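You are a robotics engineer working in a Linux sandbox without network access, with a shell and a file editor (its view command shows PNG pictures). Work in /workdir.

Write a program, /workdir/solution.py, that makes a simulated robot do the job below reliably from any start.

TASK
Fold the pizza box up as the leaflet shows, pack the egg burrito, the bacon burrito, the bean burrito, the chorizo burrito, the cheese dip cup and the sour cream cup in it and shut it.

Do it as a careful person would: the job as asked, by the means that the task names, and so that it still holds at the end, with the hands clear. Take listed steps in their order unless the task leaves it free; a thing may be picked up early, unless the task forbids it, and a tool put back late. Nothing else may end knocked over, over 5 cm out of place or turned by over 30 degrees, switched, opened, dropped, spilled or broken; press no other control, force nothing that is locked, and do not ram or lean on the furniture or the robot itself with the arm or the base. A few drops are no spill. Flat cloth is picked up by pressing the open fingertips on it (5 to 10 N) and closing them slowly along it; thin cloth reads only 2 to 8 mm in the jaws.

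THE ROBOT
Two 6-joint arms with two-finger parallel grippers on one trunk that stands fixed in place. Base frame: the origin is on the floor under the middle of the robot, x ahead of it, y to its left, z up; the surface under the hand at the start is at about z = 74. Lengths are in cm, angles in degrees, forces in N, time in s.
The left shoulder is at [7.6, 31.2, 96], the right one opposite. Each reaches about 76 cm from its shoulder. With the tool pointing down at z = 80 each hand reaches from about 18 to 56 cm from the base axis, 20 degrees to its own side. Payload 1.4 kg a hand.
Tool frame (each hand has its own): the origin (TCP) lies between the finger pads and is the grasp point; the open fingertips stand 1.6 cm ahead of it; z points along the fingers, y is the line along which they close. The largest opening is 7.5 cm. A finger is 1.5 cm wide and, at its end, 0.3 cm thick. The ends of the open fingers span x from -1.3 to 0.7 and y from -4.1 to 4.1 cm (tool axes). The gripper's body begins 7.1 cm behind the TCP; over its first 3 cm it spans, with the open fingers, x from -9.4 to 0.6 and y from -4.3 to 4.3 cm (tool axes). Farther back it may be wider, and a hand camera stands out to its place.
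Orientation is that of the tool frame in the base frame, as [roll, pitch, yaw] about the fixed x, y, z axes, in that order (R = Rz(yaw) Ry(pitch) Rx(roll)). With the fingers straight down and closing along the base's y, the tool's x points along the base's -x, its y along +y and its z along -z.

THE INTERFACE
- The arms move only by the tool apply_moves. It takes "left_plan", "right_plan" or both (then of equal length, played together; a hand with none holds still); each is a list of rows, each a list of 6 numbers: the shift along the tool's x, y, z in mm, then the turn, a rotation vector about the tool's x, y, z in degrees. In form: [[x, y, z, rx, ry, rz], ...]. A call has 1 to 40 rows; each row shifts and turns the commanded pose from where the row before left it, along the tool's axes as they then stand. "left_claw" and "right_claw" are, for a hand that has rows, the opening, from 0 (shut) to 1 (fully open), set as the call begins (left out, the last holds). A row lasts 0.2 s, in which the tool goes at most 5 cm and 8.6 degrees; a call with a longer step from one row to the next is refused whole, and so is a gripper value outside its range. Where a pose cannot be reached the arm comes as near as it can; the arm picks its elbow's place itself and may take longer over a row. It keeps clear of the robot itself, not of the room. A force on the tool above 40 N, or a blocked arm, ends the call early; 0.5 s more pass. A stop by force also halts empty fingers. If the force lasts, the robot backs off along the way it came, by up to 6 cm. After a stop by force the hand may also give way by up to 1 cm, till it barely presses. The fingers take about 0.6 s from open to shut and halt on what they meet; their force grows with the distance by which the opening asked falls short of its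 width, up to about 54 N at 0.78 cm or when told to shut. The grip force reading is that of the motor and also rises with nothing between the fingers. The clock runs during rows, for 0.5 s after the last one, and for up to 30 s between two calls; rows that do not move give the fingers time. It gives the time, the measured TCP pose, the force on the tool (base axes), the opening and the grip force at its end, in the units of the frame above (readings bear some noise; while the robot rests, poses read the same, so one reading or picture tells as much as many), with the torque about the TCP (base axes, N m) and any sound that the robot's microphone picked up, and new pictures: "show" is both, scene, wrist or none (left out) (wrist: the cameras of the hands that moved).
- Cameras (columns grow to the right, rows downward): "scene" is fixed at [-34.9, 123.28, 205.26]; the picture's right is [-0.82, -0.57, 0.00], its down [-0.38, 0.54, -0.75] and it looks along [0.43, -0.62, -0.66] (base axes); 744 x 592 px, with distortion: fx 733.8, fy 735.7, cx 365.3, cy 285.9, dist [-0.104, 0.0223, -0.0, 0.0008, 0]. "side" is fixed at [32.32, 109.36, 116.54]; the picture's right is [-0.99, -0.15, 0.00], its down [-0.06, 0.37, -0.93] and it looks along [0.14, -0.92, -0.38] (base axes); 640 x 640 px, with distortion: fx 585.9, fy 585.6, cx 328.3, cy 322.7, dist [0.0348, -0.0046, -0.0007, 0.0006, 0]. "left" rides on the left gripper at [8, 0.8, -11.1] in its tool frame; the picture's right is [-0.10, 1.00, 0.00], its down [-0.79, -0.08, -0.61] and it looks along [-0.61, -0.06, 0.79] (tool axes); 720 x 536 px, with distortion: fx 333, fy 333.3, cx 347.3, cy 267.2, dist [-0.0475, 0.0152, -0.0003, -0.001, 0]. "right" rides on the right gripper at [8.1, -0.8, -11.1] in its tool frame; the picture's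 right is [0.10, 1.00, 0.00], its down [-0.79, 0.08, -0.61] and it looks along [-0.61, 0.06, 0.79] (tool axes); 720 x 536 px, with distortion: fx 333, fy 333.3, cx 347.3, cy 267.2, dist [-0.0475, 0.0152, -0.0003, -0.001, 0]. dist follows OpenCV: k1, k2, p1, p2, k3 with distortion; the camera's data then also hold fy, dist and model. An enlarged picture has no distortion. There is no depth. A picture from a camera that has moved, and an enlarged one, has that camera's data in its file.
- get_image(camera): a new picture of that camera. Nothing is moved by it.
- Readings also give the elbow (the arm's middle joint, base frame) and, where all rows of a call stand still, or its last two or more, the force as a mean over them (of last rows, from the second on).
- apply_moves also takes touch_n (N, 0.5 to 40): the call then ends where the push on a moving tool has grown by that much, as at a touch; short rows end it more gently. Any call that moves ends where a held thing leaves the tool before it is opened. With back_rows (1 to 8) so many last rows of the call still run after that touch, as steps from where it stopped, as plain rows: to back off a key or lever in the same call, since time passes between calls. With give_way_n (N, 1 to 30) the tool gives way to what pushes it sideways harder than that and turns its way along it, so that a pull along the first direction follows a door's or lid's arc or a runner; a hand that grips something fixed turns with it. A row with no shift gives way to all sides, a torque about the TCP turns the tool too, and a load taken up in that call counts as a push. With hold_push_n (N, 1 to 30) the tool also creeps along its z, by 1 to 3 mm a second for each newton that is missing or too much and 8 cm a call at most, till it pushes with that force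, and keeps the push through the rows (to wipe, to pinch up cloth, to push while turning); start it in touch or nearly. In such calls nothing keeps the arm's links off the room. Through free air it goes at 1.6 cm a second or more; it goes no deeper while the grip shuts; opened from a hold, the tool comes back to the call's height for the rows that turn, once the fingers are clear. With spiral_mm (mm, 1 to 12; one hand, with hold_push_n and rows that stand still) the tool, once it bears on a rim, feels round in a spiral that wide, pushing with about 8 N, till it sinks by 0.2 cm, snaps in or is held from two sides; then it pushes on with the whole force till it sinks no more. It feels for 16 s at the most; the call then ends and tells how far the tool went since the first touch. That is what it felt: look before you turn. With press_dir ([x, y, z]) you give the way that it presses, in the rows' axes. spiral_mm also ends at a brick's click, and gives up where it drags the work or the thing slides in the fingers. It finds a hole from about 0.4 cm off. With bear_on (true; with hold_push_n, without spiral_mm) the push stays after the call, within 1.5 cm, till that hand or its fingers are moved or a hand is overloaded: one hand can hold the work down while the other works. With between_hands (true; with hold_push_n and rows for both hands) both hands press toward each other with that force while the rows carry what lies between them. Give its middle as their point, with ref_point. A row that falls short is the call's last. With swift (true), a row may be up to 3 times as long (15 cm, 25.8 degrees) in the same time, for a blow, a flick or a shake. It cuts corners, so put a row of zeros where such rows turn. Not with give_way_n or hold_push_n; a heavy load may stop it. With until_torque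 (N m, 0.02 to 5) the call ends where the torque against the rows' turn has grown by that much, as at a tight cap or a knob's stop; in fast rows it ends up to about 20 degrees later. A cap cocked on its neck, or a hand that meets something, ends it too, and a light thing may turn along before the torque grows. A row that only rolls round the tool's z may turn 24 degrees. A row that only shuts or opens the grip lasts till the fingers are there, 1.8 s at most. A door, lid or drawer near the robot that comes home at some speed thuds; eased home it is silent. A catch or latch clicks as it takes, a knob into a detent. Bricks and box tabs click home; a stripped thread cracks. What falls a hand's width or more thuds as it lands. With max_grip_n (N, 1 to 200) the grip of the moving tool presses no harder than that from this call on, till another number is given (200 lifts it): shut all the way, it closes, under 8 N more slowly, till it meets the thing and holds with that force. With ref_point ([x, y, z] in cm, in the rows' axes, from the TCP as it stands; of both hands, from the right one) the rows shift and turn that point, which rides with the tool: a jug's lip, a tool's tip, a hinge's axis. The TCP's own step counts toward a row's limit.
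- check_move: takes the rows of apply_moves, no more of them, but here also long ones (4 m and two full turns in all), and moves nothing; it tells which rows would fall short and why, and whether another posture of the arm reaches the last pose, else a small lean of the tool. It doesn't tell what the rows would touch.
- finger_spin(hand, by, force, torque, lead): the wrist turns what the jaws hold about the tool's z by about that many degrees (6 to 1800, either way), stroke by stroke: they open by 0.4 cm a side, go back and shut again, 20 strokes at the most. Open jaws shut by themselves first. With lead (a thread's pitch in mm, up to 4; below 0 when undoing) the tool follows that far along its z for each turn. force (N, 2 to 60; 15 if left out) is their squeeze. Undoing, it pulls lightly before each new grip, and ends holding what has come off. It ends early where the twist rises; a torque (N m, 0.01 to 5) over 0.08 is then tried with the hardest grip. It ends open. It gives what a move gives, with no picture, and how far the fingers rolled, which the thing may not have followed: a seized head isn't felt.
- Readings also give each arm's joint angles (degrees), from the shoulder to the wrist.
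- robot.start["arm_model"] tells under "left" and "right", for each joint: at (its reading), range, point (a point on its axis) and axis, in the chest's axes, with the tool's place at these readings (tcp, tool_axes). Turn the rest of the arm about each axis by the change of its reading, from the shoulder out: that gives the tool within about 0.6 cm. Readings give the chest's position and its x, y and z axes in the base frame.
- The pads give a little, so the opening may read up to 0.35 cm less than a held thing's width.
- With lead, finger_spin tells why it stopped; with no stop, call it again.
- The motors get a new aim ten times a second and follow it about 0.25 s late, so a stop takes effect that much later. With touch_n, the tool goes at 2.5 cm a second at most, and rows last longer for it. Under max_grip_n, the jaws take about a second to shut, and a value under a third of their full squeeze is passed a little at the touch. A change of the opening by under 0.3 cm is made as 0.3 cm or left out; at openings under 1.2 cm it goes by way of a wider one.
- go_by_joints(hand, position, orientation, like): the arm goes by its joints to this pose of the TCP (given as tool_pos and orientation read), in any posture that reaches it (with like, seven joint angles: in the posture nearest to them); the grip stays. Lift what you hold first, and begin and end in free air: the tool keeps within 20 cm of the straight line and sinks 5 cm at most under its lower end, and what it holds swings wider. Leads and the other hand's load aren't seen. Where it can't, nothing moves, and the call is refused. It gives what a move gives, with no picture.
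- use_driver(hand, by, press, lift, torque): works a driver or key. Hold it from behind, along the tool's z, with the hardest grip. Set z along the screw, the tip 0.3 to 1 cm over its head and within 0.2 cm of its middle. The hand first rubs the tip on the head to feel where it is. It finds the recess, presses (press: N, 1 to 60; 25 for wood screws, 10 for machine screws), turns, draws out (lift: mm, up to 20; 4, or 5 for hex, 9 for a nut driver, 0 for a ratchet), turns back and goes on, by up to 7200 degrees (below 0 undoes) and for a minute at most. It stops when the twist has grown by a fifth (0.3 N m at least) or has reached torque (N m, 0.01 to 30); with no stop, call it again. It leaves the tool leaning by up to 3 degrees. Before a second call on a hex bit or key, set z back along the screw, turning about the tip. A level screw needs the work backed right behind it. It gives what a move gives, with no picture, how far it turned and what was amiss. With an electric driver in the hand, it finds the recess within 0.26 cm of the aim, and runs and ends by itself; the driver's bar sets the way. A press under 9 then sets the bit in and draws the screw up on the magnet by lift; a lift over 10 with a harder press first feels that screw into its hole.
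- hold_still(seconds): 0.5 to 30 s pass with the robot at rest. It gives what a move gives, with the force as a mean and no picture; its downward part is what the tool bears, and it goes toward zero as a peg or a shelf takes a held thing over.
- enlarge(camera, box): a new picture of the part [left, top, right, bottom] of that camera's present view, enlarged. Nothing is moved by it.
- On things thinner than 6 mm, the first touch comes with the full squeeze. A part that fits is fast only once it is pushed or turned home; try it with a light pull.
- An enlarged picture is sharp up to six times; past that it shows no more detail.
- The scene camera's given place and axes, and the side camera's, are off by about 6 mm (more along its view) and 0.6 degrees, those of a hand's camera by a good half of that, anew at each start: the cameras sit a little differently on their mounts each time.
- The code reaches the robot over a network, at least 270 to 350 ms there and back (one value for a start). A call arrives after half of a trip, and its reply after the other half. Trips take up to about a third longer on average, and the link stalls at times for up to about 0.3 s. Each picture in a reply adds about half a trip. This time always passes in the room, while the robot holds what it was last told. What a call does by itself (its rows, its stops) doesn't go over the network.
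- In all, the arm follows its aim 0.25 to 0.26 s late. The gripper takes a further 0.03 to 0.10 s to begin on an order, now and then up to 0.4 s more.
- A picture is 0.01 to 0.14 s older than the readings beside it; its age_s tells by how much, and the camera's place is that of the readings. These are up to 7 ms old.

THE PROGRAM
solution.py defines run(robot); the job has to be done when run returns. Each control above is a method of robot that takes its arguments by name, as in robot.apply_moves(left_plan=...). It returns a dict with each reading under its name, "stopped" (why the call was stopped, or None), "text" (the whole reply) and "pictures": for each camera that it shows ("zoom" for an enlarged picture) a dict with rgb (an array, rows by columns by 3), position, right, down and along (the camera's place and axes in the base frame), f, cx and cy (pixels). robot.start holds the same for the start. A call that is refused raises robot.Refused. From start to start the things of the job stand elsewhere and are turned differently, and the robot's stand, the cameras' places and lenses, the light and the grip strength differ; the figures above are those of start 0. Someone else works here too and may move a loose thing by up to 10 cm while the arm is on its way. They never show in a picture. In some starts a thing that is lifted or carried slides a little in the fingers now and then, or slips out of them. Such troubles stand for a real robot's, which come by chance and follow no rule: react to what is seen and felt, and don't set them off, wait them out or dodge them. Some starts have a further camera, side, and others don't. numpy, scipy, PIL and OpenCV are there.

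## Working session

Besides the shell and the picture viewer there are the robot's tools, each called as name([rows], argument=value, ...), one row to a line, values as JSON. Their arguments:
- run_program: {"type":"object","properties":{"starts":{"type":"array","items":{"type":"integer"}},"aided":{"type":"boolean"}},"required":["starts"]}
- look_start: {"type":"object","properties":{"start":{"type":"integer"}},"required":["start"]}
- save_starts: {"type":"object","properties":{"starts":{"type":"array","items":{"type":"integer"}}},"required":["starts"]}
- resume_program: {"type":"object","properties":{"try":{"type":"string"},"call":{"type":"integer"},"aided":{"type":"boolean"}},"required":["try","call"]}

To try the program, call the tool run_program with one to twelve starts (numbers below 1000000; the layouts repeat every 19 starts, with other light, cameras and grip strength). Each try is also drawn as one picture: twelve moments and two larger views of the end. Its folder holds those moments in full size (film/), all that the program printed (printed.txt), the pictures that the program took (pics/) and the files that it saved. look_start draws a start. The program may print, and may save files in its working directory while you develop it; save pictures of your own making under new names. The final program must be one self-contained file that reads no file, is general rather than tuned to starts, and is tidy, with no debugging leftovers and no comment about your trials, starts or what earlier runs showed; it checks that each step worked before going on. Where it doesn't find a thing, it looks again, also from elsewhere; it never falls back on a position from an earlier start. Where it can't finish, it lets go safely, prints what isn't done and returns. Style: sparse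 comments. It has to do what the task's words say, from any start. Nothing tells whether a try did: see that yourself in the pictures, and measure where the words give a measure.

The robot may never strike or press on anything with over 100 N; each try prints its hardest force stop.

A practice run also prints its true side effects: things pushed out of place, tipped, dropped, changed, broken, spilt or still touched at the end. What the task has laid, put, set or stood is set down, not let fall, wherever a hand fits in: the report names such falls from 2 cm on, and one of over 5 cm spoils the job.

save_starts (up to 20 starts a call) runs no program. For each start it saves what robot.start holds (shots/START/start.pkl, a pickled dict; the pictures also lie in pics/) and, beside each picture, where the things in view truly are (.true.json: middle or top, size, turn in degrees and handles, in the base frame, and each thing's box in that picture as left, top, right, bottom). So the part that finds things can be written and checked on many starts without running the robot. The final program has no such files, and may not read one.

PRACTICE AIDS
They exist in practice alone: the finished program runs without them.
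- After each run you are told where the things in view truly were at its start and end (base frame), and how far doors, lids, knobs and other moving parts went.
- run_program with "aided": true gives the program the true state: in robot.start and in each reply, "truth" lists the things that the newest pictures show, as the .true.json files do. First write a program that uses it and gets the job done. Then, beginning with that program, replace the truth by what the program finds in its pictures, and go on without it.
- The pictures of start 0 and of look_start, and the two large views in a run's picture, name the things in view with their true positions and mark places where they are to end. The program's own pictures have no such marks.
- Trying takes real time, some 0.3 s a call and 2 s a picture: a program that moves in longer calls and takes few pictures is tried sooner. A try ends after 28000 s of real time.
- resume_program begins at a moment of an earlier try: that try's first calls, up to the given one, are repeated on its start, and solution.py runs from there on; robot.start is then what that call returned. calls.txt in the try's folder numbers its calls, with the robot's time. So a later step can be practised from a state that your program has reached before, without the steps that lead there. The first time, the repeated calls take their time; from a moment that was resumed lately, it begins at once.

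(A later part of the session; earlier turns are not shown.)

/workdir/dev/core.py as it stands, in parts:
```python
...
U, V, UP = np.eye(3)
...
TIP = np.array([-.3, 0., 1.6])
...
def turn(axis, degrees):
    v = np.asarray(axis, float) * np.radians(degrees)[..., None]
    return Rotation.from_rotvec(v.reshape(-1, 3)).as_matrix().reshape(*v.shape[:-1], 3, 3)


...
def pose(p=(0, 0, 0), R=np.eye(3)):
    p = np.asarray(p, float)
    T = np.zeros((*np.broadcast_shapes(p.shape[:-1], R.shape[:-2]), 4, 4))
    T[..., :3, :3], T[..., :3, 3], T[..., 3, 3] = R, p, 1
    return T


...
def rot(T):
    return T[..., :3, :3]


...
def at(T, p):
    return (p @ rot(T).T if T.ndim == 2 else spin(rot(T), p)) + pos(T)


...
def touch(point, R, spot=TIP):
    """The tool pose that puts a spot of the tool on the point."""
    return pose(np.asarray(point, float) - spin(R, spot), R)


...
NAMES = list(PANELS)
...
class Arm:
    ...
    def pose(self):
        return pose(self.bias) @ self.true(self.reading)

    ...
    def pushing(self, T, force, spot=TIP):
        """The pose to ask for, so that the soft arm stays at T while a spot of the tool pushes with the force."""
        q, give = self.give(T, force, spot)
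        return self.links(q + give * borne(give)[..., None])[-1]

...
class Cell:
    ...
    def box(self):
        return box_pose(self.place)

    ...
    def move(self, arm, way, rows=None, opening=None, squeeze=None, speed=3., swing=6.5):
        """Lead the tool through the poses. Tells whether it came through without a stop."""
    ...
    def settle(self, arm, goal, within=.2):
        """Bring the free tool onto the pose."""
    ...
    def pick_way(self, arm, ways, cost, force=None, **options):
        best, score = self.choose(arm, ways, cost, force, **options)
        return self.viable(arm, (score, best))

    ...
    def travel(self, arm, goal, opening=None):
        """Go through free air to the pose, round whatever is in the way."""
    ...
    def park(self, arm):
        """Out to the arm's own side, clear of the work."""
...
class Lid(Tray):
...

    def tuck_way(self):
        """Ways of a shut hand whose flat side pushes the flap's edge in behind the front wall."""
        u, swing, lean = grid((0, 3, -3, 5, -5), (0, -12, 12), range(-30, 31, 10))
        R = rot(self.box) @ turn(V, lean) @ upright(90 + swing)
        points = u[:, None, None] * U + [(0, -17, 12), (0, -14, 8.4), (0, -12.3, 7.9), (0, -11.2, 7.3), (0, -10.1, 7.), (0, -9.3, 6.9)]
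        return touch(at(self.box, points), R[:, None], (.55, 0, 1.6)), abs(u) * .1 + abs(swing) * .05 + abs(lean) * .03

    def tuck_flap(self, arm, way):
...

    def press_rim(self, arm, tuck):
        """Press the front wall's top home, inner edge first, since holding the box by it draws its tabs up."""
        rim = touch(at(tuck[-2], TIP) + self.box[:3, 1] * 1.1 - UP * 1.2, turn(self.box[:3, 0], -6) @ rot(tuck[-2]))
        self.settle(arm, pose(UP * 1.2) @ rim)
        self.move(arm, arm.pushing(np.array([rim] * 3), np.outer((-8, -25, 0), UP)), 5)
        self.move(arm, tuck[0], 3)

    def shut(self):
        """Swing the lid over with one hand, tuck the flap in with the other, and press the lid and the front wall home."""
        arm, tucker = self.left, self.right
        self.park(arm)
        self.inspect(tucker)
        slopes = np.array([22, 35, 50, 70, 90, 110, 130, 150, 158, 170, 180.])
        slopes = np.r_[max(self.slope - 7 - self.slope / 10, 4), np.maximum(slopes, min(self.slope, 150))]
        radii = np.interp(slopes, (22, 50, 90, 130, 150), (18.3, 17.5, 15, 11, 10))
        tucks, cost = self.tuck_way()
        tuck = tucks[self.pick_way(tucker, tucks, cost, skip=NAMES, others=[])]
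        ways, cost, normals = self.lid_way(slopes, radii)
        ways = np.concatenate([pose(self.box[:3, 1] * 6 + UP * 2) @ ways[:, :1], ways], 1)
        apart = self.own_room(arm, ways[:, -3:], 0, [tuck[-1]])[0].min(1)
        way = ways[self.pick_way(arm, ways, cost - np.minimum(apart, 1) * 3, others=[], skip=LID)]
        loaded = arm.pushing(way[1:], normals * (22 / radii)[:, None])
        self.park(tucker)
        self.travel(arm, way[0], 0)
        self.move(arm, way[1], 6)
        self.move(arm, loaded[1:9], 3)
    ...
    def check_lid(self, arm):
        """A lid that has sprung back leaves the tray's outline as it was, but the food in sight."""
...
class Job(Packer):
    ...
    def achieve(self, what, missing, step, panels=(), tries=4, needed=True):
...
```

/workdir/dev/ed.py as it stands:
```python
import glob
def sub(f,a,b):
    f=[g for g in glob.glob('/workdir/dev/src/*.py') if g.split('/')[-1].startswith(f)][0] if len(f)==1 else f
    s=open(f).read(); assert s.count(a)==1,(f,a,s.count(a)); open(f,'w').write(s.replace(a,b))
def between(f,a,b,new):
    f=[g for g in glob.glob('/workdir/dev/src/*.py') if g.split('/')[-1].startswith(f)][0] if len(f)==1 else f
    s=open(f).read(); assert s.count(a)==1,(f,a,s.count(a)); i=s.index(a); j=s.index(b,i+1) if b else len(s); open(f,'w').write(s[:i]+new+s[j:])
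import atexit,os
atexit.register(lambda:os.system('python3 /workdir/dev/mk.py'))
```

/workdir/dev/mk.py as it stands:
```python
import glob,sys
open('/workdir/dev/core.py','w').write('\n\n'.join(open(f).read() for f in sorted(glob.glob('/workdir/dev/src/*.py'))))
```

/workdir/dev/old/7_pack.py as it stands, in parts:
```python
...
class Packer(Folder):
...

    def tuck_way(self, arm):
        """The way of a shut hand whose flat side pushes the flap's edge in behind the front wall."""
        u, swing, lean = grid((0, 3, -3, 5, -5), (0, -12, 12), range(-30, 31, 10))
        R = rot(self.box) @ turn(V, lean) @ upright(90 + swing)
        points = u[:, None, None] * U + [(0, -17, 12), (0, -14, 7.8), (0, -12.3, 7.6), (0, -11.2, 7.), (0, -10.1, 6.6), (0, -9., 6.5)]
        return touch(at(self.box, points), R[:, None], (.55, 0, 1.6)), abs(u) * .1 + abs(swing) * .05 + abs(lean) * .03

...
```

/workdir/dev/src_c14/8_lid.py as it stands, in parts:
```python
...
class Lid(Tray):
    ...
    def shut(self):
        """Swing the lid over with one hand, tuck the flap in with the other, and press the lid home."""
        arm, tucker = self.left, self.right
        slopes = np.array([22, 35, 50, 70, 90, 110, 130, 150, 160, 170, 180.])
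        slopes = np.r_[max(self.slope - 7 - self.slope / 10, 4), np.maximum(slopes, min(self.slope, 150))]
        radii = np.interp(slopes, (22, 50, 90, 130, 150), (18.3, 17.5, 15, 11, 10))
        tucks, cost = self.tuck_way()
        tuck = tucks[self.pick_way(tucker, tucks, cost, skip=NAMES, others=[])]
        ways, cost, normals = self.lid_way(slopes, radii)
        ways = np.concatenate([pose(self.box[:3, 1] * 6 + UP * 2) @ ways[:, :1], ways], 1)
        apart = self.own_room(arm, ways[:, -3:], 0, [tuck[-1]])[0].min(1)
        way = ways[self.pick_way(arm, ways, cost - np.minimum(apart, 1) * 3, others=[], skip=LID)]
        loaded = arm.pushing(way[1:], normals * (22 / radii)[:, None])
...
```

```bash
cd /workdir && cat dev/src/z_job.py && cat dev/src/6_hands.py
```

```text
# ---------------------------------------------------------------- the job

class Job(Packer):
    """The steps in their order, each tried again until it is seen to have worked."""

    def below(self, panels, angle):
        return [panel for panel in panels if self.angle(panel) < angle]

    def let_go(self):
        """Both hands off the work; one that the other is in the way of gets a second turn."""
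        low = [arm for arm in sorted(self.arms, key=lambda one: -pos(one.pose)[2]) if pos(arm.pose)[2] < TABLE + 14]
        for arm in low * 2:
            with suppress(Failed):
                if arm in low:
                    self.lift_off(arm, 4.5 if .08 < arm.opening < 4.5 else None)
                    low.remove(arm)
        if self.place is not None:
            self.place = place_of(self.spot)
        for arm in self.arms:
            self.park(arm)

    def achieve(self, what, missing, step, panels=(), tries=4, needed=True):
        upset, before = False, None
        for attempt in range(tries + 1):
            try:
                if upset:
                    self.let_go()
                    self.inspect(self.right, *panels)
                upset, lack = False, missing()
                self.misses, before = (self.misses + 1) * (lack == before), lack
                if not lack:
                    return
                if attempt < tries:
                    step()
            except Failed as trouble:
                print(f'{what}: {trouble}')
                upset = True
        self.misses = 0
        if needed:
            raise Failed(f'{what} did not work')

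    def go_to(self, spot):
        def best():
            return self.best_spot(near_spots(spot, (0, -2, 2, -4), (0, -3, 3), (0, 6, -6, 12)), lambda: 0)

        self.achieve('moving the box', lambda: norm((best() - self.spot) / [1, 1, 2]) > 2.5, lambda: self.shift_box(best()), needed=False)

    def square(self, what, panels, least, needed=True):
        self.achieve(what, lambda: self.below(panels, least), lambda: self.square_up(self.below(panels, least)),
                     panels, 2 + 2 * needed, needed)

    def front_step(self):
        """What the front wall needs next."""
        front, fold = self.angle('front'), self.angle('top') + self.angle('inner')
        if front < (24 if fold > 50 else 28):
            return self.pull_front if fold > 50 else self.front_wall
        return self.lock_front if front < 78 or front + fold < 245 else None

    def back_wall(self):
        """A back wall that did not come up has met an ear."""
        for ear in BACK_EARS if self.misses else ():
            self.back_ear(ear)
        self.raise_lid()

    def fold_tray(self):
        self.achieve('clearing the table', self.in_the_way, self.clear_one, tries=12, needed=False)
        self.achieve('raising the side walls', lambda: self.below(SIDES, 50), self.side_wall, SIDES, 24)
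        self.go_to(FLAT_SPOT)
        self.square('squaring the side walls', SIDES, 79, False)
        self.square('folding the front ears', FRONT_EARS, 66)
        self.achieve('locking the front wall', self.front_step, lambda: self.front_step()(), FRONT, 9)
        self.firm = SIDES + FRONT_EARS + FRONT
        for panel in self.firm:
            self.expect(panel, 90)

    def fold_lid(self):
        for ear in BACK_EARS:
            self.achieve(f'folding the {ear}', lambda: self.below([ear], 81), lambda: self.back_ear(ear), [ear])
        self.achieve('raising the back wall', lambda: self.slope < 15, self.back_wall, ['back'])
        for panel in (*WINGS, 'flap'):
            self.achieve(f'folding the {panel}', lambda: self.below([panel], 30), lambda: self.lid_edge(panel), [panel])
        self.bring(near_spots(TRAY_SPOT, (0, -2, 2), (0, -3, 3), (0, 6, -6)), lambda held: 0)
        self.let_go()
        self.achieve('squaring the wings', lambda: self.below(WINGS, 84), lambda: self.square_wings(self.below(WINGS, 84)), WINGS, 6, False)
        self.achieve('raising the back wall', lambda: self.slope < 9, self.raise_lid, ['back'])
        self.let_go()

    def fill(self):
        self.go_to(TRAY_SPOT)
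        for name in SIZES:
            self.achieve(f'packing the {name}', lambda: name not in self.packed, lambda: self.pack(name), tries=6)

    def close(self):
        self.achieve('shutting the box', lambda: self.slope < 172, self.shut, ['lid'])

    def work(self):
        stages = {'finding the things': self.explore, 'folding the tray': self.fold_tray, 'folding the lid': self.fold_lid,
                  'packing the food': self.fill, 'shutting the box': self.close}
        try:
            for name, stage in list(stages.items()):
                stage()
                del stages[name]
        except (Failed, self.robot.Refused) as trouble:
            print(f'Stopped: {trouble}. Not done: {", ".join(stages)}.')
        with suppress(Failed, self.robot.Refused):
            self.let_go()


def run(robot):
    Job(robot).work()
# ---------------------------------------------------------------- handling card

# Points along the edges of the two shut fingers.
SHUT_FINGERS = np.array([(x, side * (.3 + .3 * back), 1.6 - back) for back in np.arange(0, 6, .5)
                         for x in (.55, -1. - .25 * back - .07 * back ** 2) for side in (-1, 1)])
# Where the fingers push on a panel, how far they overfold it, and with how many newtons at most.
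SWEEPS = {'near side': ((-3, 4.3), 158, 13), 'far side': ((3, 4.3), 158, 13),
          'near wing': ((13.5, 3.1), 165, 16), 'far wing': ((-13.5, 3.1), 165, 16)}
# Where a panel may be pinched, from which slants and cants, and the angles between which it is turned.
PINCHES = {'near wing': ([(17.2, 2.7)], (-90, -75, -60, -45, -30), (0, -12, 12), 45, 105),
           'far wing': ([(-17.2, 2.7)], (90, 75, 60, 45, 30), (0, -12, 12), 45, 105),
           'flap': ([(0, 2.5), (-4, 2.5), (4, 2.5)], (0, -20, 20, -40, 40), (0, -12, 12), 0, 105),
           **{ear: ([(3.4 * side, 3.9)], np.array([-90, -82, -98, -74, -106]) * side, (0,), -45, 148)
              for ear, side in zip(EARS, (1, -1, -1, 1))}}


def at_rest(angle):
    """Where a crease springs back to from this angle."""
    return .62 * angle - 10


class Hands(Eyes):
    """Ways of holding, shifting and creasing the card."""

    def frames_of(self, panel, angles):
        states = np.tile(self.angles, (len(angles), 1))
        states[:, NAMES.index(panel)] = angles
        return self.box @ panel_frames(states)[:, NAMES.index(panel)]

    def press_way(self, arm, alongs, newtons, avoid=(), blocks=()):
        """The way of a shut hand that holds the card down, clear of the other hand's poses; earlier places are preferred."""
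        R, lean = stances()
        v, u = grid(alongs, (0, -4, 4))
        spots = at(self.box, np.column_stack([u, v, u * 0 + .3]))
        ways = touch(spots[:, None, None] + np.outer([7, 0], UP), R[:, None]).reshape(-1, 2, 4, 4)
        cost = lean * .02 + abs(v - alongs[0])[:, None] * .25
        best, score = self.choose(arm, ways, cost.ravel(), np.outer([0, -newtons], UP), others=avoid, free=2, blocks=blocks)
        return score, ways[best]

    def press(self, arm, plan, newtons):
        way = self.viable(arm, plan)
        self.travel(arm, way[0], 0)
        self.move(arm, [pose(UP * 1.2) @ way[1], pose(UP * -.5) @ way[1], arm.pushing(way[1], -UP * newtons)], (1, 4, 7))
        return way[1]

    def lift_off(self, arm, opening=None, height=6.):
        """Stop pushing, let go and back away upward."""
        here = arm.pose
        self.move(arm, here, 3)
        if opening is not None:
            self.set_grip(arm, opening)
        outward = turn(UP, arm.bearing(pos(here))) @ V
        lean = np.arange(0, 31, 5.)
        ways = pose(pos(here) + UP * height * np.array([[.5], [1]]), turn(-outward, np.outer(lean, [.5, 1])) @ rot(here))
        room = self.own_room(arm, ways, arm.opening, None)[0].min(1)
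        self.move(arm, ways[(np.minimum(room, .5) - lean * .01).argmax()])

    def wall_way(self, arm, walls, alongs, moves=(), others=None):
        """The way of a hand that pinches one of the standing walls from above and can follow the moves."""
        spots = [(self.frames_of(wall, [self.angle(wall)])[0], along * (1 if wall == 'near side' else -1))
                 for wall in walls for along in alongs]
        which, sign, lean = grid(range(len(spots)), (90, -90), range(-42, 43, 7))
        point = np.array([at(frame, np.array([along, 3.5, 0])) for frame, along in spots])[which.astype(int)]
        heading = np.array([yaw_of(frame) for frame, _ in spots])[which.astype(int)]
        grips = pose(point, upright(heading + 90 + sign) @ turn(V, lean))
        ways = np.array([pose(UP * 6), np.eye(4), *moves]) @ grips[:, None]
        best, score = self.choose(arm, ways, abs(lean) * .02 + which % len(alongs) * .1, -UP * 8,
                                  others=others, opening=4., skip=[*walls, *FRONT[1:]])
        return score, ways[best]

    def grip_wall(self, arm, plan):
        way = self.viable(arm, plan)
        self.travel(arm, way[0], 4.)
        grip = self.aim(arm, way)[1]
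        self.move(arm, grip, 4)
        self.move(arm, grip, 6, 0, 25)
        if arm.opening < .08:
            raise Failed('the fingers missed the wall')
        return grip

    def box_room(self, spots):
        """How far the card keeps from the leaflet and the loose things at these spots."""
        points = at(flat(*np.transpose(spots))[:, None], at(panel_frames(self.angles)[EDGE_PANEL], EDGE_POINT)[::3])
        return min(block_gap(points, 0, block).min() for block in [self.leaflet, *self.item_blocks()])

    def best_spot(self, spots, merit):
        """The spot for the box where merit() is highest. Earlier spots are preferred; if all are poor, others round them are tried."""
        def score(spot):
            self.place = place_of(spot)
            room = self.box_room([spot])
            if room < least or self.box_room(np.linspace(here, spot, 5)) < least:
                return room - 999
            tried = self.misses > 1 and norm((spot - here) / [1, 1, 2]) < 3
            return merit() + min(room, 3) * .5 + min(self.inland(spot) - 9, 0) - tried

        place, here = self.place, self.spot
        least, free = min(.5, self.box_room([here]) - .3), np.ptp(spots, axis=0) > 0
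        scores = [score(spot) - i / len(spots) for i, spot in enumerate(spots)]
        for reach in ((6, 10, 18), (6, 10, 18), (2, 3, 5)):
            if max(scores) < -4:
                more = spots[np.argmax(scores)] + self.random.uniform(-1, 1, (150, 3)) * reach * free
                spots, scores = np.vstack([spots, more]), scores + [score(spot) - 1 for spot in more]
        self.place = place
        return spots[int(np.argmax(scores))]

    def carry(self, arm, spot, newtons=0):
        """Move the box, held by a wall, to the spot and bear down on it."""
        grips = flat(*np.linspace(self.spot, spot, 4).T) @ inverse(self.box) @ arm.pose
        self.move(arm, [*(pose(UP * .3) @ grips), arm.pushing(grips[-1], -UP * newtons)], speed=1.5, swing=2.)
        self.place = place_of(spot)

    def drag(self, shift):
        """Slide the card over the table under the fingertips."""
        plans = {arm: self.press_way(arm, (4, 0, 9, 20), 10) for arm in self.arms}
        arm = max(self.arms, key=lambda a: min(plans[a][0], self.own_room(a, pose(shift) @ plans[a][1][1], 0, [])[0]))
        self.park(self.other(arm))
        start = self.press(arm, plans[arm], 10)
        self.move(arm, arm.pushing(pose(shift) @ start, unit(shift) * 4.3 - UP * 10), speed=.8)
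        self.place[:2] += pos(arm.pose)[:2] - pos(start)[:2]
        self.lift_off(arm)
        self.inspect(arm)

    def shift_box(self, spot):
        """Take the box by a standing wall and move it to the spot; with no wall to take, drag it."""
        if norm((spot - self.spot) / [1, 1, 2]) < 1.2:
            return
        walls = [wall for wall in ('front', *SIDES) if self.angle(wall) > (80 if wall == 'front' else 55)]
        moves = flat(*np.linspace(self.spot, spot, 3)[1:].T) @ inverse(self.box)
        plans = {arm: self.wall_way(arm, walls, (0, 5, -5), moves, []) if walls else (-99, None) for arm in self.arms}
        arm = max(self.arms, key=lambda a: plans[a][0])
        if plans[arm][0] < -20:
            return self.drag((spot - self.spot) * [1, 1, 0])
        self.park(self.other(arm))
        self.grip_wall(arm, plans[arm])
        self.carry(arm, spot)
        self.lift_off(arm, 4.)
        self.inspect(arm)

    def arrange(self, merit, spots):
        """Shift the box to one of the spots if the next step has too little room where it is."""
        if merit() < -2 or self.misses % 3 == 2:
            self.shift_box(self.best_spot(spots, merit))

    def against(self, panel, angles, spot, R):
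        """Poses (by stance, then by angle) in which the shut fingers lie against the panel's outer face."""
        frames = self.frames_of(panel, angles)
        local = np.swapaxes(rot(frames), -1, -2) @ R[:, None]
        points = (SHUT_FINGERS - TIP) @ np.swapaxes(local, -1, -2) + [*spot, 0]
        outline = OUTLINES[NAMES.index(panel)]
        side, offset = np.roll(outline, -1, 0) - outline, points[..., None, :2] - outline
        over = (side[:, 0] * offset[..., 1] - side[:, 1] * offset[..., 0] > 0).all(-1)
        depth = np.where(over, points[..., 2], 0).max(-1) + CARD
        return frames @ touch(np.array([*spot, 0]) - UP * depth[..., None], local), frames[:, :3, 2]

    def sweep_way(self, arm, panel, others=None):
        """The way of a shut hand that comes down behind the panel and overfolds it, and the panel's normals."""
        spot, last, _ = SWEEPS[panel]
        R, lean = stances((0, 10, 20, 30, 40), 15)
        facing = R[:, :, 0] @ self.frames_of(panel, [90])[0, :3, 2]
        cost = lean * .02 - facing + 3 * abs(R[:, :, 2] @ self.box[:3, 1] + .4 * arm.side)
        ways, normals = self.against(panel, np.linspace(max(self.angle(panel), 55), last, 10), spot, R)
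        ways[:, :2, 2, 3] += np.maximum(TABLE + 1.5 - at(ways[:, :2], TIP)[..., 2], 0)
        entry = pose(unit(normals[0] * [1, 1, 0]) * -1.6 + np.outer([4.5, 0], UP))
        ways = np.concatenate([entry @ ways[:, :1], ways], 1)
        forces = np.vstack([np.zeros((2, 3)), normals * np.array([1, 1.5, 2, 2.5, 3, 3.5, 4.5, 6, 9, 13])[:, None]])
        best, score = self.choose(arm, ways, cost, forces, others=others, skip=[panel])
        return score, ways[best], normals

    def overfold(self, arm, panel):
        """Push the panel far past upright, harder wherever the hand lags, so that it springs back to upright."""
        *plan, normals = self.sweep_way(arm, panel)
        way = self.viable(arm, plan)
        self.travel(arm, way[0], 0)
        way = self.aim(arm, way, PANELS[panel][0])
        self.settle(arm, way[1])
        (_, lever), last, most = SWEEPS[panel]
        step, astray, newtons = 0, np.zeros(3), 1.
        for _ in range(24):
            self.move(arm, arm.within(arm.pushing(pose(astray) @ way[step + 2], normals[step] * newtons)), 2)
            miss = at(way[step + 2], TIP) - at(arm.pose, TIP)
            lag = miss @ normals[step]
            astray = np.clip(astray + .5 * (miss - lag * normals[step]), -1.5, 1.5)
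            if lag < (.2 if step == 9 else .8) or newtons >= most:
                if step == 9:
                    break
                step += 1
            newtons = np.clip(newtons + min(lag * 1.5, 2), 0, most)
        lag = (at(way[-1], TIP) - at(arm.pose, TIP)) @ normals[-1]
        self.move(arm, way[[-4, -6, -8]], 2)
        self.lift_off(arm, height=7.)
        self.expect(panel, at_rest(last - math.degrees(np.clip(lag / lever, 0, 1))))

    def pinch_way(self, arm, panel, others=None):
        """The way of a hand that takes the panel by its faces and turns it: in, round, back and out."""
        spots, slants, cants, first, top = PINCHES[panel]
        first = max(first, self.angle(panel))
        which, slant, sign, cant = grid(range(len(spots)), slants, (90, -90), cants)
        R = turn(UP, slant) @ turn(U, 90 + cant) @ turn(UP, sign + 90)
        grips = touch(np.array([(*spot, 0) for spot in spots])[which.astype(int)], R, TIP * .6)
        angles = np.linspace(first, top, 7)
        ways = self.frames_of(panel, [first, first, *angles[1:], at_rest(top), at_rest(top)]) @ grips[:, None]
        lying = self.frames_of(panel, [self.angle(panel)] * 2) @ grips[:, None]
        ways[:, :2] = touch(at(lying, TIP * .6), rot(ways[:, :2]), TIP * .6)
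        ways[:, [0, -1]] = ways[:, [0, -1]] @ pose(UP * -5)
        best, score = self.choose(arm, ways, abs(slant - slants[0]) * .02 + abs(cant) * .05 + which * .1,
                                  others=others, opening=1., skip=[panel], free=6)
        return score, ways[best]

    def pinch_fold(self, arm, panel):
        way = self.viable(arm, self.pinch_way(arm, panel))
        self.travel(arm, way[0], 6.3 if panel in WINGS else 4.5)
        way = self.aim(arm, way, PANELS[panel][0])
        self.move(arm, way[1], 4)
        self.move(arm, way[1], 6, 0, 20 if panel in EARS else 40)
        if arm.opening < .08:
            self.set_grip(arm, 4.)
            self.move(arm, way[0], 3)
            if panel in EARS:
                # An ear that stands over card shows no outline, so it may be farther in than it looks.
                self.expect(panel, 62 if self.angle(panel) < 45 else 20)
            raise Failed(f'the fingers missed the {panel}')
        self.expect(panel, at_rest(PINCHES[panel][-1]))
        self.move(arm, way[2:-2], 2)
        self.move(arm, [*way[-4:-6:-1], way[-2]])
        self.set_grip(arm, 2.5)
        self.move(arm, way[-1], 3)


class Astride:
    """An open hand set across a crease. Points are in the crease's frame (along, outward, up) and place one fingertip."""

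    def __init__(self, arm, crease, sign, lean, outer=False):
        self.arm, self.crease, self.sign, self.lean = arm, crease, sign, lean
        self.R = turn(UP, 90 - 90 * sign) @ DOWN @ turn(V, lean)
        self.corner, self.side = -.3 - .7 * np.sign(lean), sign if outer else -sign

    def finger(self, width, share=1.):
        return np.stack(np.broadcast_arrays(self.corner, self.side * width / 2 * share, 1.6), -1)

    def pose(self, point, width, roll):
        return self.crease @ touch(point, turn(U, roll) @ self.R, self.finger(width))

    def loaded(self, point, width, roll, down, inward=0., share=1.):
        force = rot(self.crease) @ (0, -inward, -down)
        return self.arm.pushing(self.pose(point, width, roll), force, self.finger(width, share))

    def point(self, like=None):
        """Where the fingertip is, at the height of an earlier point if one is given."""
        point = at(inverse(self.crease) @ self.arm.pose, self.finger(self.arm.opening))
        return point if like is None else np.array([*point[:2], like[2]])
```

```bash
cd /workdir && cat dev/src/4_cell.py
```

```text
# ---------------------------------------------------------------- moving about

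class Cell:
    """The robot, what is known of the things before it, and safe moves among them."""

    def __init__(self, robot):
        self.robot = robot
        self.left, self.right = self.arms = Arm('left'), Arm('right')
        self.place, self.angles = None, np.zeros(len(NAMES))
        self.items, self.leaflet, self.bare, self.firm, self.packed = {}, None, None, (), []
        self.edge, self.clicks, self.misses = (0., 0.), 0, 0
        self.random = np.random.default_rng(0)
        self.note(robot.start)
        for arm in self.arms:
            self.take_over(arm)

    @property
    def box(self):
        return box_pose(self.place)

    @property
    def spot(self):
        return self.place[[0, 1, 5]]

    def other(self, arm):
        return self.right if arm is self.left else self.left

    def angle(self, panel):
        return self.angles[NAMES.index(panel)]

    def expect(self, panel, angle):
        self.angles[NAMES.index(panel)] = angle

    def frame(self, panel):
        return self.box @ panel_frames(self.angles)[NAMES.index(panel)]

    def inland(self, points):
        """How far points lie beyond the table's near edge."""
        return points[..., 0] - np.polyval(self.edge, points[..., 1])

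    def note(self, reply):
        self.clicks += reply['text'].count('click')
        for arm in self.arms:
            turned = Rotation.from_euler('xyz', reply[arm.name + '_orientation'], degrees=True)
            arm.reading = pose(reply[arm.name + '_tool_pos'], turned.as_matrix())
            arm.opening, arm.grip = reply[arm.name + '_gripper_width'], reply[arm.name + '_gripper_force']
            arm.twist = rot(arm.reading).T @ reply[arm.name + '_wrist_torque']

    def take_over(self, arm):
        """Make the commanded pose a known one."""
        arm.aim = arm.sent = arm.reading
        arm.trail, arm.astray = np.zeros(6), False
        orientation = Rotation.from_matrix(rot(arm.aim)).as_euler('xyz', degrees=True)
        try:
            self.note(self.robot.go_by_joints(hand=arm.name, position=pos(arm.aim).tolist(), orientation=orientation.tolist(),
                                              like=np.insert(arm.joints(arm.aim)[0], 2, 0).tolist()))
        except self.robot.Refused:
            pass

    def move(self, arm, way, rows=None, opening=None, squeeze=None, speed=3., swing=6.5):
        """Lead the tool through the poses. Tells whether it came through without a stop."""
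        way = arm.as_read(np.reshape(way, (-1, 4, 4)))
        aims, last = [], arm.aim
        for goal, least in zip(way, np.broadcast_to(rows or 1, len(way))):
            count = max(least, math.ceil(norm(pos(goal) - pos(last)) / speed),
                        math.ceil(norm(rotvec(rot(last).T @ rot(goal))) / swing))
            aims += list(blend(last, goal, np.arange(1, count + 1) / count))
            last = goal
        options = {} if squeeze is None else {'max_grip_n': squeeze}
        if opening is not None:
            options[arm.name + '_claw'] = float(np.clip(opening / 7.5, 0, 1))
        while aims:
            reply = self.play(arm, aims[:40], options)
            if not reply['stopped']:
                aims = aims[40:]
            elif 'held thing left' in reply['stopped'] and arm.load is None:
                aims = aims[int(re.search(r'row (\d+)', reply['stopped']).group(1)):] or aims[-1:]
            else:
                return False
        return True

    def play(self, arm, aims, options):
        plan, passed = [], []
        for aim in aims:
            passed.append((arm.aim, arm.sent))
            before, q = arm.joints(np.array([arm.aim, aim]))[0]
            arm.trail = np.clip(arm.trail + np.clip((q - before) / .3, -1, 1), -1, 1)
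            goal = arm.links(np.clip(q + arm.trail * FRICTION, LOWEST + .5, HIGHEST - .5))[-1]
            step = inverse(arm.sent) @ goal
            shift, swing = pos(step), rotvec(rot(step))
            share = min(1, 4.9 / max(norm(shift), 1e-6), 8.5 / max(norm(swing), 1e-6))
            plan.append([round(float(x), 4) for x in (*(shift * share * 10), *(swing * share))])
            arm.aim, arm.sent = aim, arm.sent @ pose(shift * share, turn(swing * share, 1.))
        holding = norm(pos(self.other(arm).aim) - pos(self.other(arm).reading)) > 2
        reply = self.robot.apply_moves(**{arm.name + '_plan': plan}, **options)
        self.note(reply)
        if 'now the measured one' in reply['text']:
            for each in self.arms:
                each.aim = each.sent = each.reading
                each.trail, each.astray = np.zeros(6), True
            if holding:
                raise Failed('a stop made both hands give way')
        elif short := re.search(r'out of reach.*?row (\d+)', reply['text']):
            (arm.aim, arm.sent), arm.astray = passed[int(short.group(1)) - 1], True
            if norm(pos(aims[-1]) - pos(arm.aim)) > .3:
                raise Failed(f'the {arm.name} hand could not reach its aim')
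        return reply

    def set_grip(self, arm, opening, squeeze=200, rows=4):
        return self.move(arm, arm.goal, rows, opening, squeeze)

    def settle(self, arm, goal, within=.2):
        """Bring the free tool onto the pose."""
        self.move(arm, goal)
        for _ in range(3):
            miss = pos(goal) - pos(arm.pose)
            if norm(miss) < within or norm(pos(arm.goal) - pos(goal)) > 1:
                break
            self.move(arm, pose(miss * .6) @ arm.goal, 2)

    # ---- clearance

    def panel_blocks(self, skip=(), angles=None):
        if self.place is None:
            return []
        frames = self.box @ panel_frames(self.angles if angles is None else angles)
        return [(frame @ pose((*(outline.max(0) + outline.min(0)) / 2, 0)), np.array([*np.ptp(outline, axis=0) / 2, CARD]))
                for name, frame, outline in zip(NAMES, frames, OUTLINES) if name not in skip]

    def item_blocks(self, skip=()):
        return [(flat(*spot, TABLE + SIZES[name][2] / 2), SIZES[name] / 2)
                for name, spot in self.items.items() if name not in skip]

    def own_room(self, arm, way, opening, others):
        """The room left to the joints' limits, the crossbar and the other arm."""
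        q, slack = arm.joints(way)
        middles, radii = arm.balls(q, opening)
        room = np.minimum((slack - 2) / 3, block_gap(middles, radii, CROSSBAR))
        for block in (CROSSBAR, MAST):
            room = np.minimum(room, block_gap(*arm.balls(q - arm.offsets, opening), block) - .8)
        room = np.minimum(room, (norm((middles - arm.base)[..., :HAND_BALLS, :2]) - radii[:HAND_BALLS]).min(-1) - 11)
        room = np.minimum(room, room * 4)
        if others is None:
            others = [self.other(arm).pose, self.other(arm).goal]
        for T in others:
            other = self.other(arm)
            room = np.minimum(room, ball_gap(middles, radii, *other.balls(other.joints(T)[0], 5.)) - 2.2)
        return room, middles, radii

    def room(self, arm, way, opening=0., skip=(), free=FINGER_BALLS, others=None, blocks=()):
        """The least clearance at each pose, in cm. The first so many balls of the fingers may touch card."""
        room, middles, radii = self.own_room(arm, way, opening, others)
        room = np.minimum(room, (middles[..., TIP_BALLS:, 2] - radii[TIP_BALLS:]).min(-1) - TABLE + 1)
        for block in [*self.item_blocks(skip), *blocks]:
            room = np.minimum(room, block_gap(middles, radii, block) - .4)
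        if self.leaflet is not None:
            room = np.minimum(room, block_gap(middles, radii * 1.3, self.leaflet) - .4)
        for block in self.panel_blocks(skip):
            room = np.minimum(room, block_gap(middles[..., free:, :], radii[free:], block) + .3 * (free > 0))
        return room

    def choose(self, arm, ways, cost, force=None, spot=TIP, others=None, **options):
        """The best of the ways (by stance, then by step) and its score, which is below -20 if it is barred."""
        room = self.room(arm, ways, others=others, **options).min(1)
        if force is not None:
            loaded = self.own_room(arm, arm.pushing(ways, force, spot), options.get('opening', 0.), others)[0]
            room = np.minimum(room, loaded.min(1) + .5)
            cost = cost + 15 * (1 - borne(arm.give(ways, force, spot)[1]).min(1))
        score = np.minimum(room, 2.5) - cost + np.where(room < 0, room * 10 - 30, 0)
        # A step that has failed is tried in a somewhat different stance.
        best = (score + np.random.default_rng(self.misses).random(len(score)) * min(self.misses, 3) * .3).argmax()
        return int(best), score[best]

    def pick_way(self, arm, ways, cost, force=None, **options):
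        best, score = self.choose(arm, ways, cost, force, **options)
        return self.viable(arm, (score, best))

    @staticmethod
    def viable(arm, plan):
        score, way = plan
        if score < -42:
            raise Failed(f'the {arm.name} hand has no room')
        return way

    def travel(self, arm, goal, opening=None):
        """Go through free air to the pose, round whatever is in the way."""
        if norm(pos(arm.aim) - pos(arm.reading)) > 2.5:
            self.move(arm, arm.pose, 4)
        if arm.astray:
            self.take_over(arm)
        if opening is not None and opening < arm.opening - 1 and self.room(arm, goal, arm.opening, free=0) < 1:
            self.set_grip(arm, opening)
        start, end = arm.joints(np.array([arm.goal, goal]))[0]
        wide = max(arm.opening, opening or 0)
        shares = np.linspace(0, 1, 9)[:, None]
        for scatter in (0, 8, 16, 28, 40):
            count = 120 if scatter else 1
            noise = self.random.normal(size=(count, 2, 6)) * [1, .7, .7, 1, .8, .8] * scatter
            noise += self.random.normal(size=(count, 1, 6)) * scatter * .7 + np.array([0, -.5, -.3, 0, 0, 0]) * scatter
            vias = start + (end - start) * np.array([[.25], [.75]]) + noise
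            knots = np.concatenate([np.tile(start, (count, 1, 1)), vias, np.tile(end, (count, 1, 1))], 1)
            q = (knots[:, :-1, None] + (knots[:, 1:] - knots[:, :-1])[:, :, None] * shares).reshape(count, -1, 6)
            way = arm.links(np.clip(q, LOWEST + arm.offsets, HIGHEST + arm.offsets))[-1]
            room = np.minimum(self.room(arm, way, wide, free=0), pos(way)[..., 2] - TABLE - 2)
            # Close to either end, the way need not be roomier than that end is.
            need = np.minimum(room[:, :1] - .3 + .35 * norm(pos(way) - pos(way[:, :1])),
                              room[:, -1:] - .3 + .35 * norm(pos(way) - pos(way[:, -1:])))
            short = np.maximum(np.minimum(need, 1.8) - room, 0).max(1)
            best = (short * 100 + norm(np.diff(pos(way), axis=1)).sum(1) + .1 * norm(np.diff(q, axis=1)).sum(1)).argmin()
            if short[best] < .02 * scatter + .01:
                break
        else:
            raise Failed(f'no free way for the {arm.name} hand')
        knots, way = np.clip(knots[best], LOWEST + arm.offsets + 1, HIGHEST + arm.offsets - 1), []
        for a, b in zip(knots, knots[1:]):
            ends = arm.links(np.array([a, b]))[-1]
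            count = math.ceil(max(abs(b - a).max() / 5, norm(pos(ends[1]) - pos(ends[0])) / 2.6, .1))
            way += list(arm.links(a + (b - a) * np.arange(1, count + 1)[:, None] / count)[-1])
        if not self.move(arm, way, opening=opening,
                         squeeze=None if opening is None else 200, speed=4., swing=7.5):
            raise Failed(f'the {arm.name} hand was stopped on its way')

    def park(self, arm):
        """Out to the arm's own side, clear of the work."""
        if pos(arm.pose)[1] * arm.side > 38 and pos(arm.pose)[2] > 94:
            return
        x, y, z = grid((26, 30), (40, 46, 52), (96, 102))
        spots = np.column_stack([x, y * arm.side, z])
        ways = pose(spots, upright(arm.bearing(spots) + 180))[:, None]
        self.travel(arm, ways[self.choose(arm, ways, abs(y - 46) * .02, opening=7.5, free=0)[0], 0])
```

```bash
cd /workdir && ls; ls runs 2>/dev/null | tail -5; ls -d */090* 2>/dev/null; cat dev/pm
```

```text
dev
log.txt
pics
runs
shots
solution.py
start0
text.txt
090_start2002
090_start2003
090_start2004
090_start2005
090_start2009
runs/090_start1995
runs/090_start1996
runs/090_start1997
runs/090_start1998
runs/090_start1999
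runs/090_start2000
runs/090_start2001
runs/090_start2002
runs/090_start2003
runs/090_start2004
runs/090_start2005
runs/090_start2009
#!/usr/bin/env python3
# usage: pm run lo:hi cols width -> /tmp/a.png from pics
import sys,glob,cv2,numpy as np,os
sys.path.insert(0,'/workdir/dev')
from viz import sheet,label
a=sys.argv[1:]+[None]*4
d=sorted(glob.glob(f'/workdir/runs/{a[0]}*'))[-1]
lo,hi=map(int,(a[1] or '0:9999').split(':')); ims=[]
for f in sorted(glob.glob(d+'/pics/*.png'),key=lambda f:int(os.path.basename(f).split('_')[0])):
    n=int(os.path.basename(f).split('_')[0])
    if lo<=n<=hi: ims.append(label(cv2.imread(f),os.path.basename(f)[:-4]))
sheet(ims,int(a[2] or 4),int(a[3] or 360)); print(d,len(ims))
```

```bash
cd /workdir && for s in 1997 2005 2003 2004; do echo == $s; cat runs/090_start$s/printed.txt | tail -8; grep -n -i "stop\|force" runs/090_start$s/calls.txt | tail -8; tail -3 runs/090_start$s/calls.txt; ls runs/090_start$s; done
```

```text
== 1997
packing the chorizo burrito: the chorizo burrito did not get to its place
shutting the box: a stop made both hands give way
745 1913.0 s apply_moves
746 1913.4 s get_image
747 1919.7 s apply_moves
calls.txt
film
film.png
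pics
printed.txt
solution.py
== 2005
packing the cheese dip cup: the cheese dip cup has moved
shutting the box: a stop made both hands give way
705 1803.9 s apply_moves
706 1804.2 s get_image
707 1810.3 s apply_moves
calls.txt
film
film.png
pics
printed.txt
solution.py
== 2003
raising the back wall: the left hand could not reach its aim
raising the back wall: the left hand could not reach its aim
758 1990.8 s apply_moves
759 1991.1 s get_image
760 1997.3 s apply_moves
calls.txt
film
film.png
pics
printed.txt
solution.py
== 2004
clearing the table: the egg burrito has moved
821 2235.0 s apply_moves
822 2235.3 s get_image
823 2242.7 s apply_moves
calls.txt
film
film.png
pics
printed.txt
solution.py
```

```bash
cd /workdir && dev/py - <<'EOF'
from ed import *
sub('8','''    def tuck_way(self):
        """Ways of a shut hand whose flat side pushes the flap's edge in behind the front wall."""
''','''    def tuck_way(self, arm):
        """The way of a shut hand whose flat side pushes the flap's edge in behind the front wall."""
''')
sub('8','''        return touch(at(self.box, points), R[:, None], (.55, 0, 1.6)), abs(u) * .1 + abs(swing) * .05 + abs(lean) * .03
''','''        ways = touch(at(self.box, points), R[:, None], (.55, 0, 1.6))
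        return ways[self.pick_way(arm, ways, abs(u) * .1 + abs(swing) * .05 + abs(lean) * .03, skip=NAMES, others=[])]
''')
sub('8','''    def press_rim(self, arm, tuck):
        """Press the front wall's top home, inner edge first, since holding the box by it draws its tabs up."""
        rim = touch(at(tuck[-2], TIP) + self.box[:3, 1] * 1.1 - UP * 1.2, turn(self.box[:3, 0], -6) @ rot(tuck[-2]))
        self.settle(arm, pose(UP * 1.2) @ rim)
        self.move(arm, arm.pushing(np.array([rim] * 3), np.outer((-8, -25, 0), UP)), 5)
        self.move(arm, tuck[0], 3)

''','')
sub('8','''tuck the flap in with the other, and press the lid and the front wall home."""
        arm, tucker = self.left, self.right
''','''tuck the flap in with the other, and press the lid home."""
        arm, tucker = self.left, self.right
        self.pressed = False
''')
sub('8','''        tucks, cost = self.tuck_way()
        tuck = tucks[self.pick_way(tucker, tucks, cost, skip=NAMES, others=[])]
''','''        tuck = self.tuck_way(tucker)
''')
sub('8','''        self.park(arm)
        self.press_rim(tucker, tuck)
        self.check_lid(tucker)

''','''
    def press_rim(self):
        """Press the front wall's top home, inner edge first, since holding the box by it draws its tabs up."""
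        arm = self.right
        self.park(self.left)
        tuck = self.tuck_way(arm)
        rim = touch(at(tuck[-2], TIP) + self.box[:3, 1] * 1.1 - UP * 1.2, turn(self.box[:3, 0], -6) @ rot(tuck[-2]))
        self.travel(arm, tuck[0], 0)
        self.settle(arm, pose(UP * 1.2) @ rim)
        self.move(arm, arm.pushing(np.array([rim] * 3), np.outer((-8, -25, 0), UP)), 5)
        self.move(arm, tuck[0], 3)
        self.check_lid(arm)
        self.pressed = True

''')
sub('z','''    def back_wall(self):
''','''    def lid_step(self):
        """What the lid needs next."""
        return self.shut if self.slope < 172 else None if self.pressed else self.press_rim

    def back_wall(self):
''')
sub('z','''        self.achieve('shutting the box', lambda: self.slope < 172, self.shut, ['lid'])
''','''        self.achieve('shutting the box', self.lid_step, lambda: self.lid_step()(), ['lid'], 8)
''')
sub('4','''        self.edge, self.clicks, self.misses = (0., 0.), 0, 0
''','''        self.edge, self.clicks, self.misses, self.pressed = (0., 0.), 0, 0, False
''')
EOF
python3 dev/lint.py; diff dev/final_090.py dev/core.py; grep -n "pressed" dev/core.py
```

```text
unused arg raise_lid held
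unused arg fold_lid held
652c652
<         self.edge, self.clicks, self.misses = (0., 0.), 0, 0
---
>         self.edge, self.clicks, self.misses, self.pressed = (0., 0.), 0, 0, False
1732,1733c1732,1733
<     def tuck_way(self):
<         """Ways of a shut hand whose flat side pushes the flap's edge in behind the front wall."""
---
>     def tuck_way(self, arm):
>         """The way of a shut hand whose flat side pushes the flap's edge in behind the front wall."""
1737c1737,1738
<         return touch(at(self.box, points), R[:, None], (.55, 0, 1.6)), abs(u) * .1 + abs(swing) * .05 + abs(lean) * .03
---
>         ways = touch(at(self.box, points), R[:, None], (.55, 0, 1.6))
>         return ways[self.pick_way(arm, ways, abs(u) * .1 + abs(swing) * .05 + abs(lean) * .03, skip=NAMES, others=[])]
1748,1754d1748
<     def press_rim(self, arm, tuck):
<         """Press the front wall's top home, inner edge first, since holding the box by it draws its tabs up."""
<         rim = touch(at(tuck[-2], TIP) + self.box[:3, 1] * 1.1 - UP * 1.2, turn(self.box[:3, 0], -6) @ rot(tuck[-2]))
<         self.settle(arm, pose(UP * 1.2) @ rim)
<         self.move(arm, arm.pushing(np.array([rim] * 3), np.outer((-8, -25, 0), UP)), 5)
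<         self.move(arm, tuck[0], 3)
< 
1756c1750
<         """Swing the lid over with one hand, tuck the flap in with the other, and press the lid and the front wall home."""
---
>         """Swing the lid over with one hand, tuck the flap in with the other, and press the lid home."""
1757a1752
>         self.pressed = False
1763,1764c1758
<         tucks, cost = self.tuck_way()
<         tuck = tucks[self.pick_way(tucker, tucks, cost, skip=NAMES, others=[])]
---
>         tuck = self.tuck_way(tucker)
1786,1788c1780,1792
<         self.park(arm)
<         self.press_rim(tucker, tuck)
<         self.check_lid(tucker)
---
> 
>     def press_rim(self):
>         """Press the front wall's top home, inner edge first, since holding the box by it draws its tabs up."""
>         arm = self.right
>         self.park(self.left)
>         tuck = self.tuck_way(arm)
>         rim = touch(at(tuck[-2], TIP) + self.box[:3, 1] * 1.1 - UP * 1.2, turn(self.box[:3, 0], -6) @ rot(tuck[-2]))
>         self.travel(arm, tuck[0], 0)
>         self.settle(arm, pose(UP * 1.2) @ rim)
>         self.move(arm, arm.pushing(np.array([rim] * 3), np.outer((-8, -25, 0), UP)), 5)
>         self.move(arm, tuck[0], 3)
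>         self.check_lid(arm)
>         self.pressed = True
2021a2026,2029
>     def lid_step(self):
>         """What the lid needs next."""
>         return self.shut if self.slope < 172 else None if self.pressed else self.press_rim
> 
2057c2065
<         self.achieve('shutting the box', lambda: self.slope < 172, self.shut, ['lid'])
---
>         self.achieve('shutting the box', self.lid_step, lambda: self.lid_step()(), ['lid'], 8)
652:        self.edge, self.clicks, self.misses, self.pressed = (0., 0.), 0, 0, False
1752:        self.pressed = False
1792:        self.pressed = True
2028:        return self.shut if self.slope < 172 else None if self.pressed else self.press_rim
```

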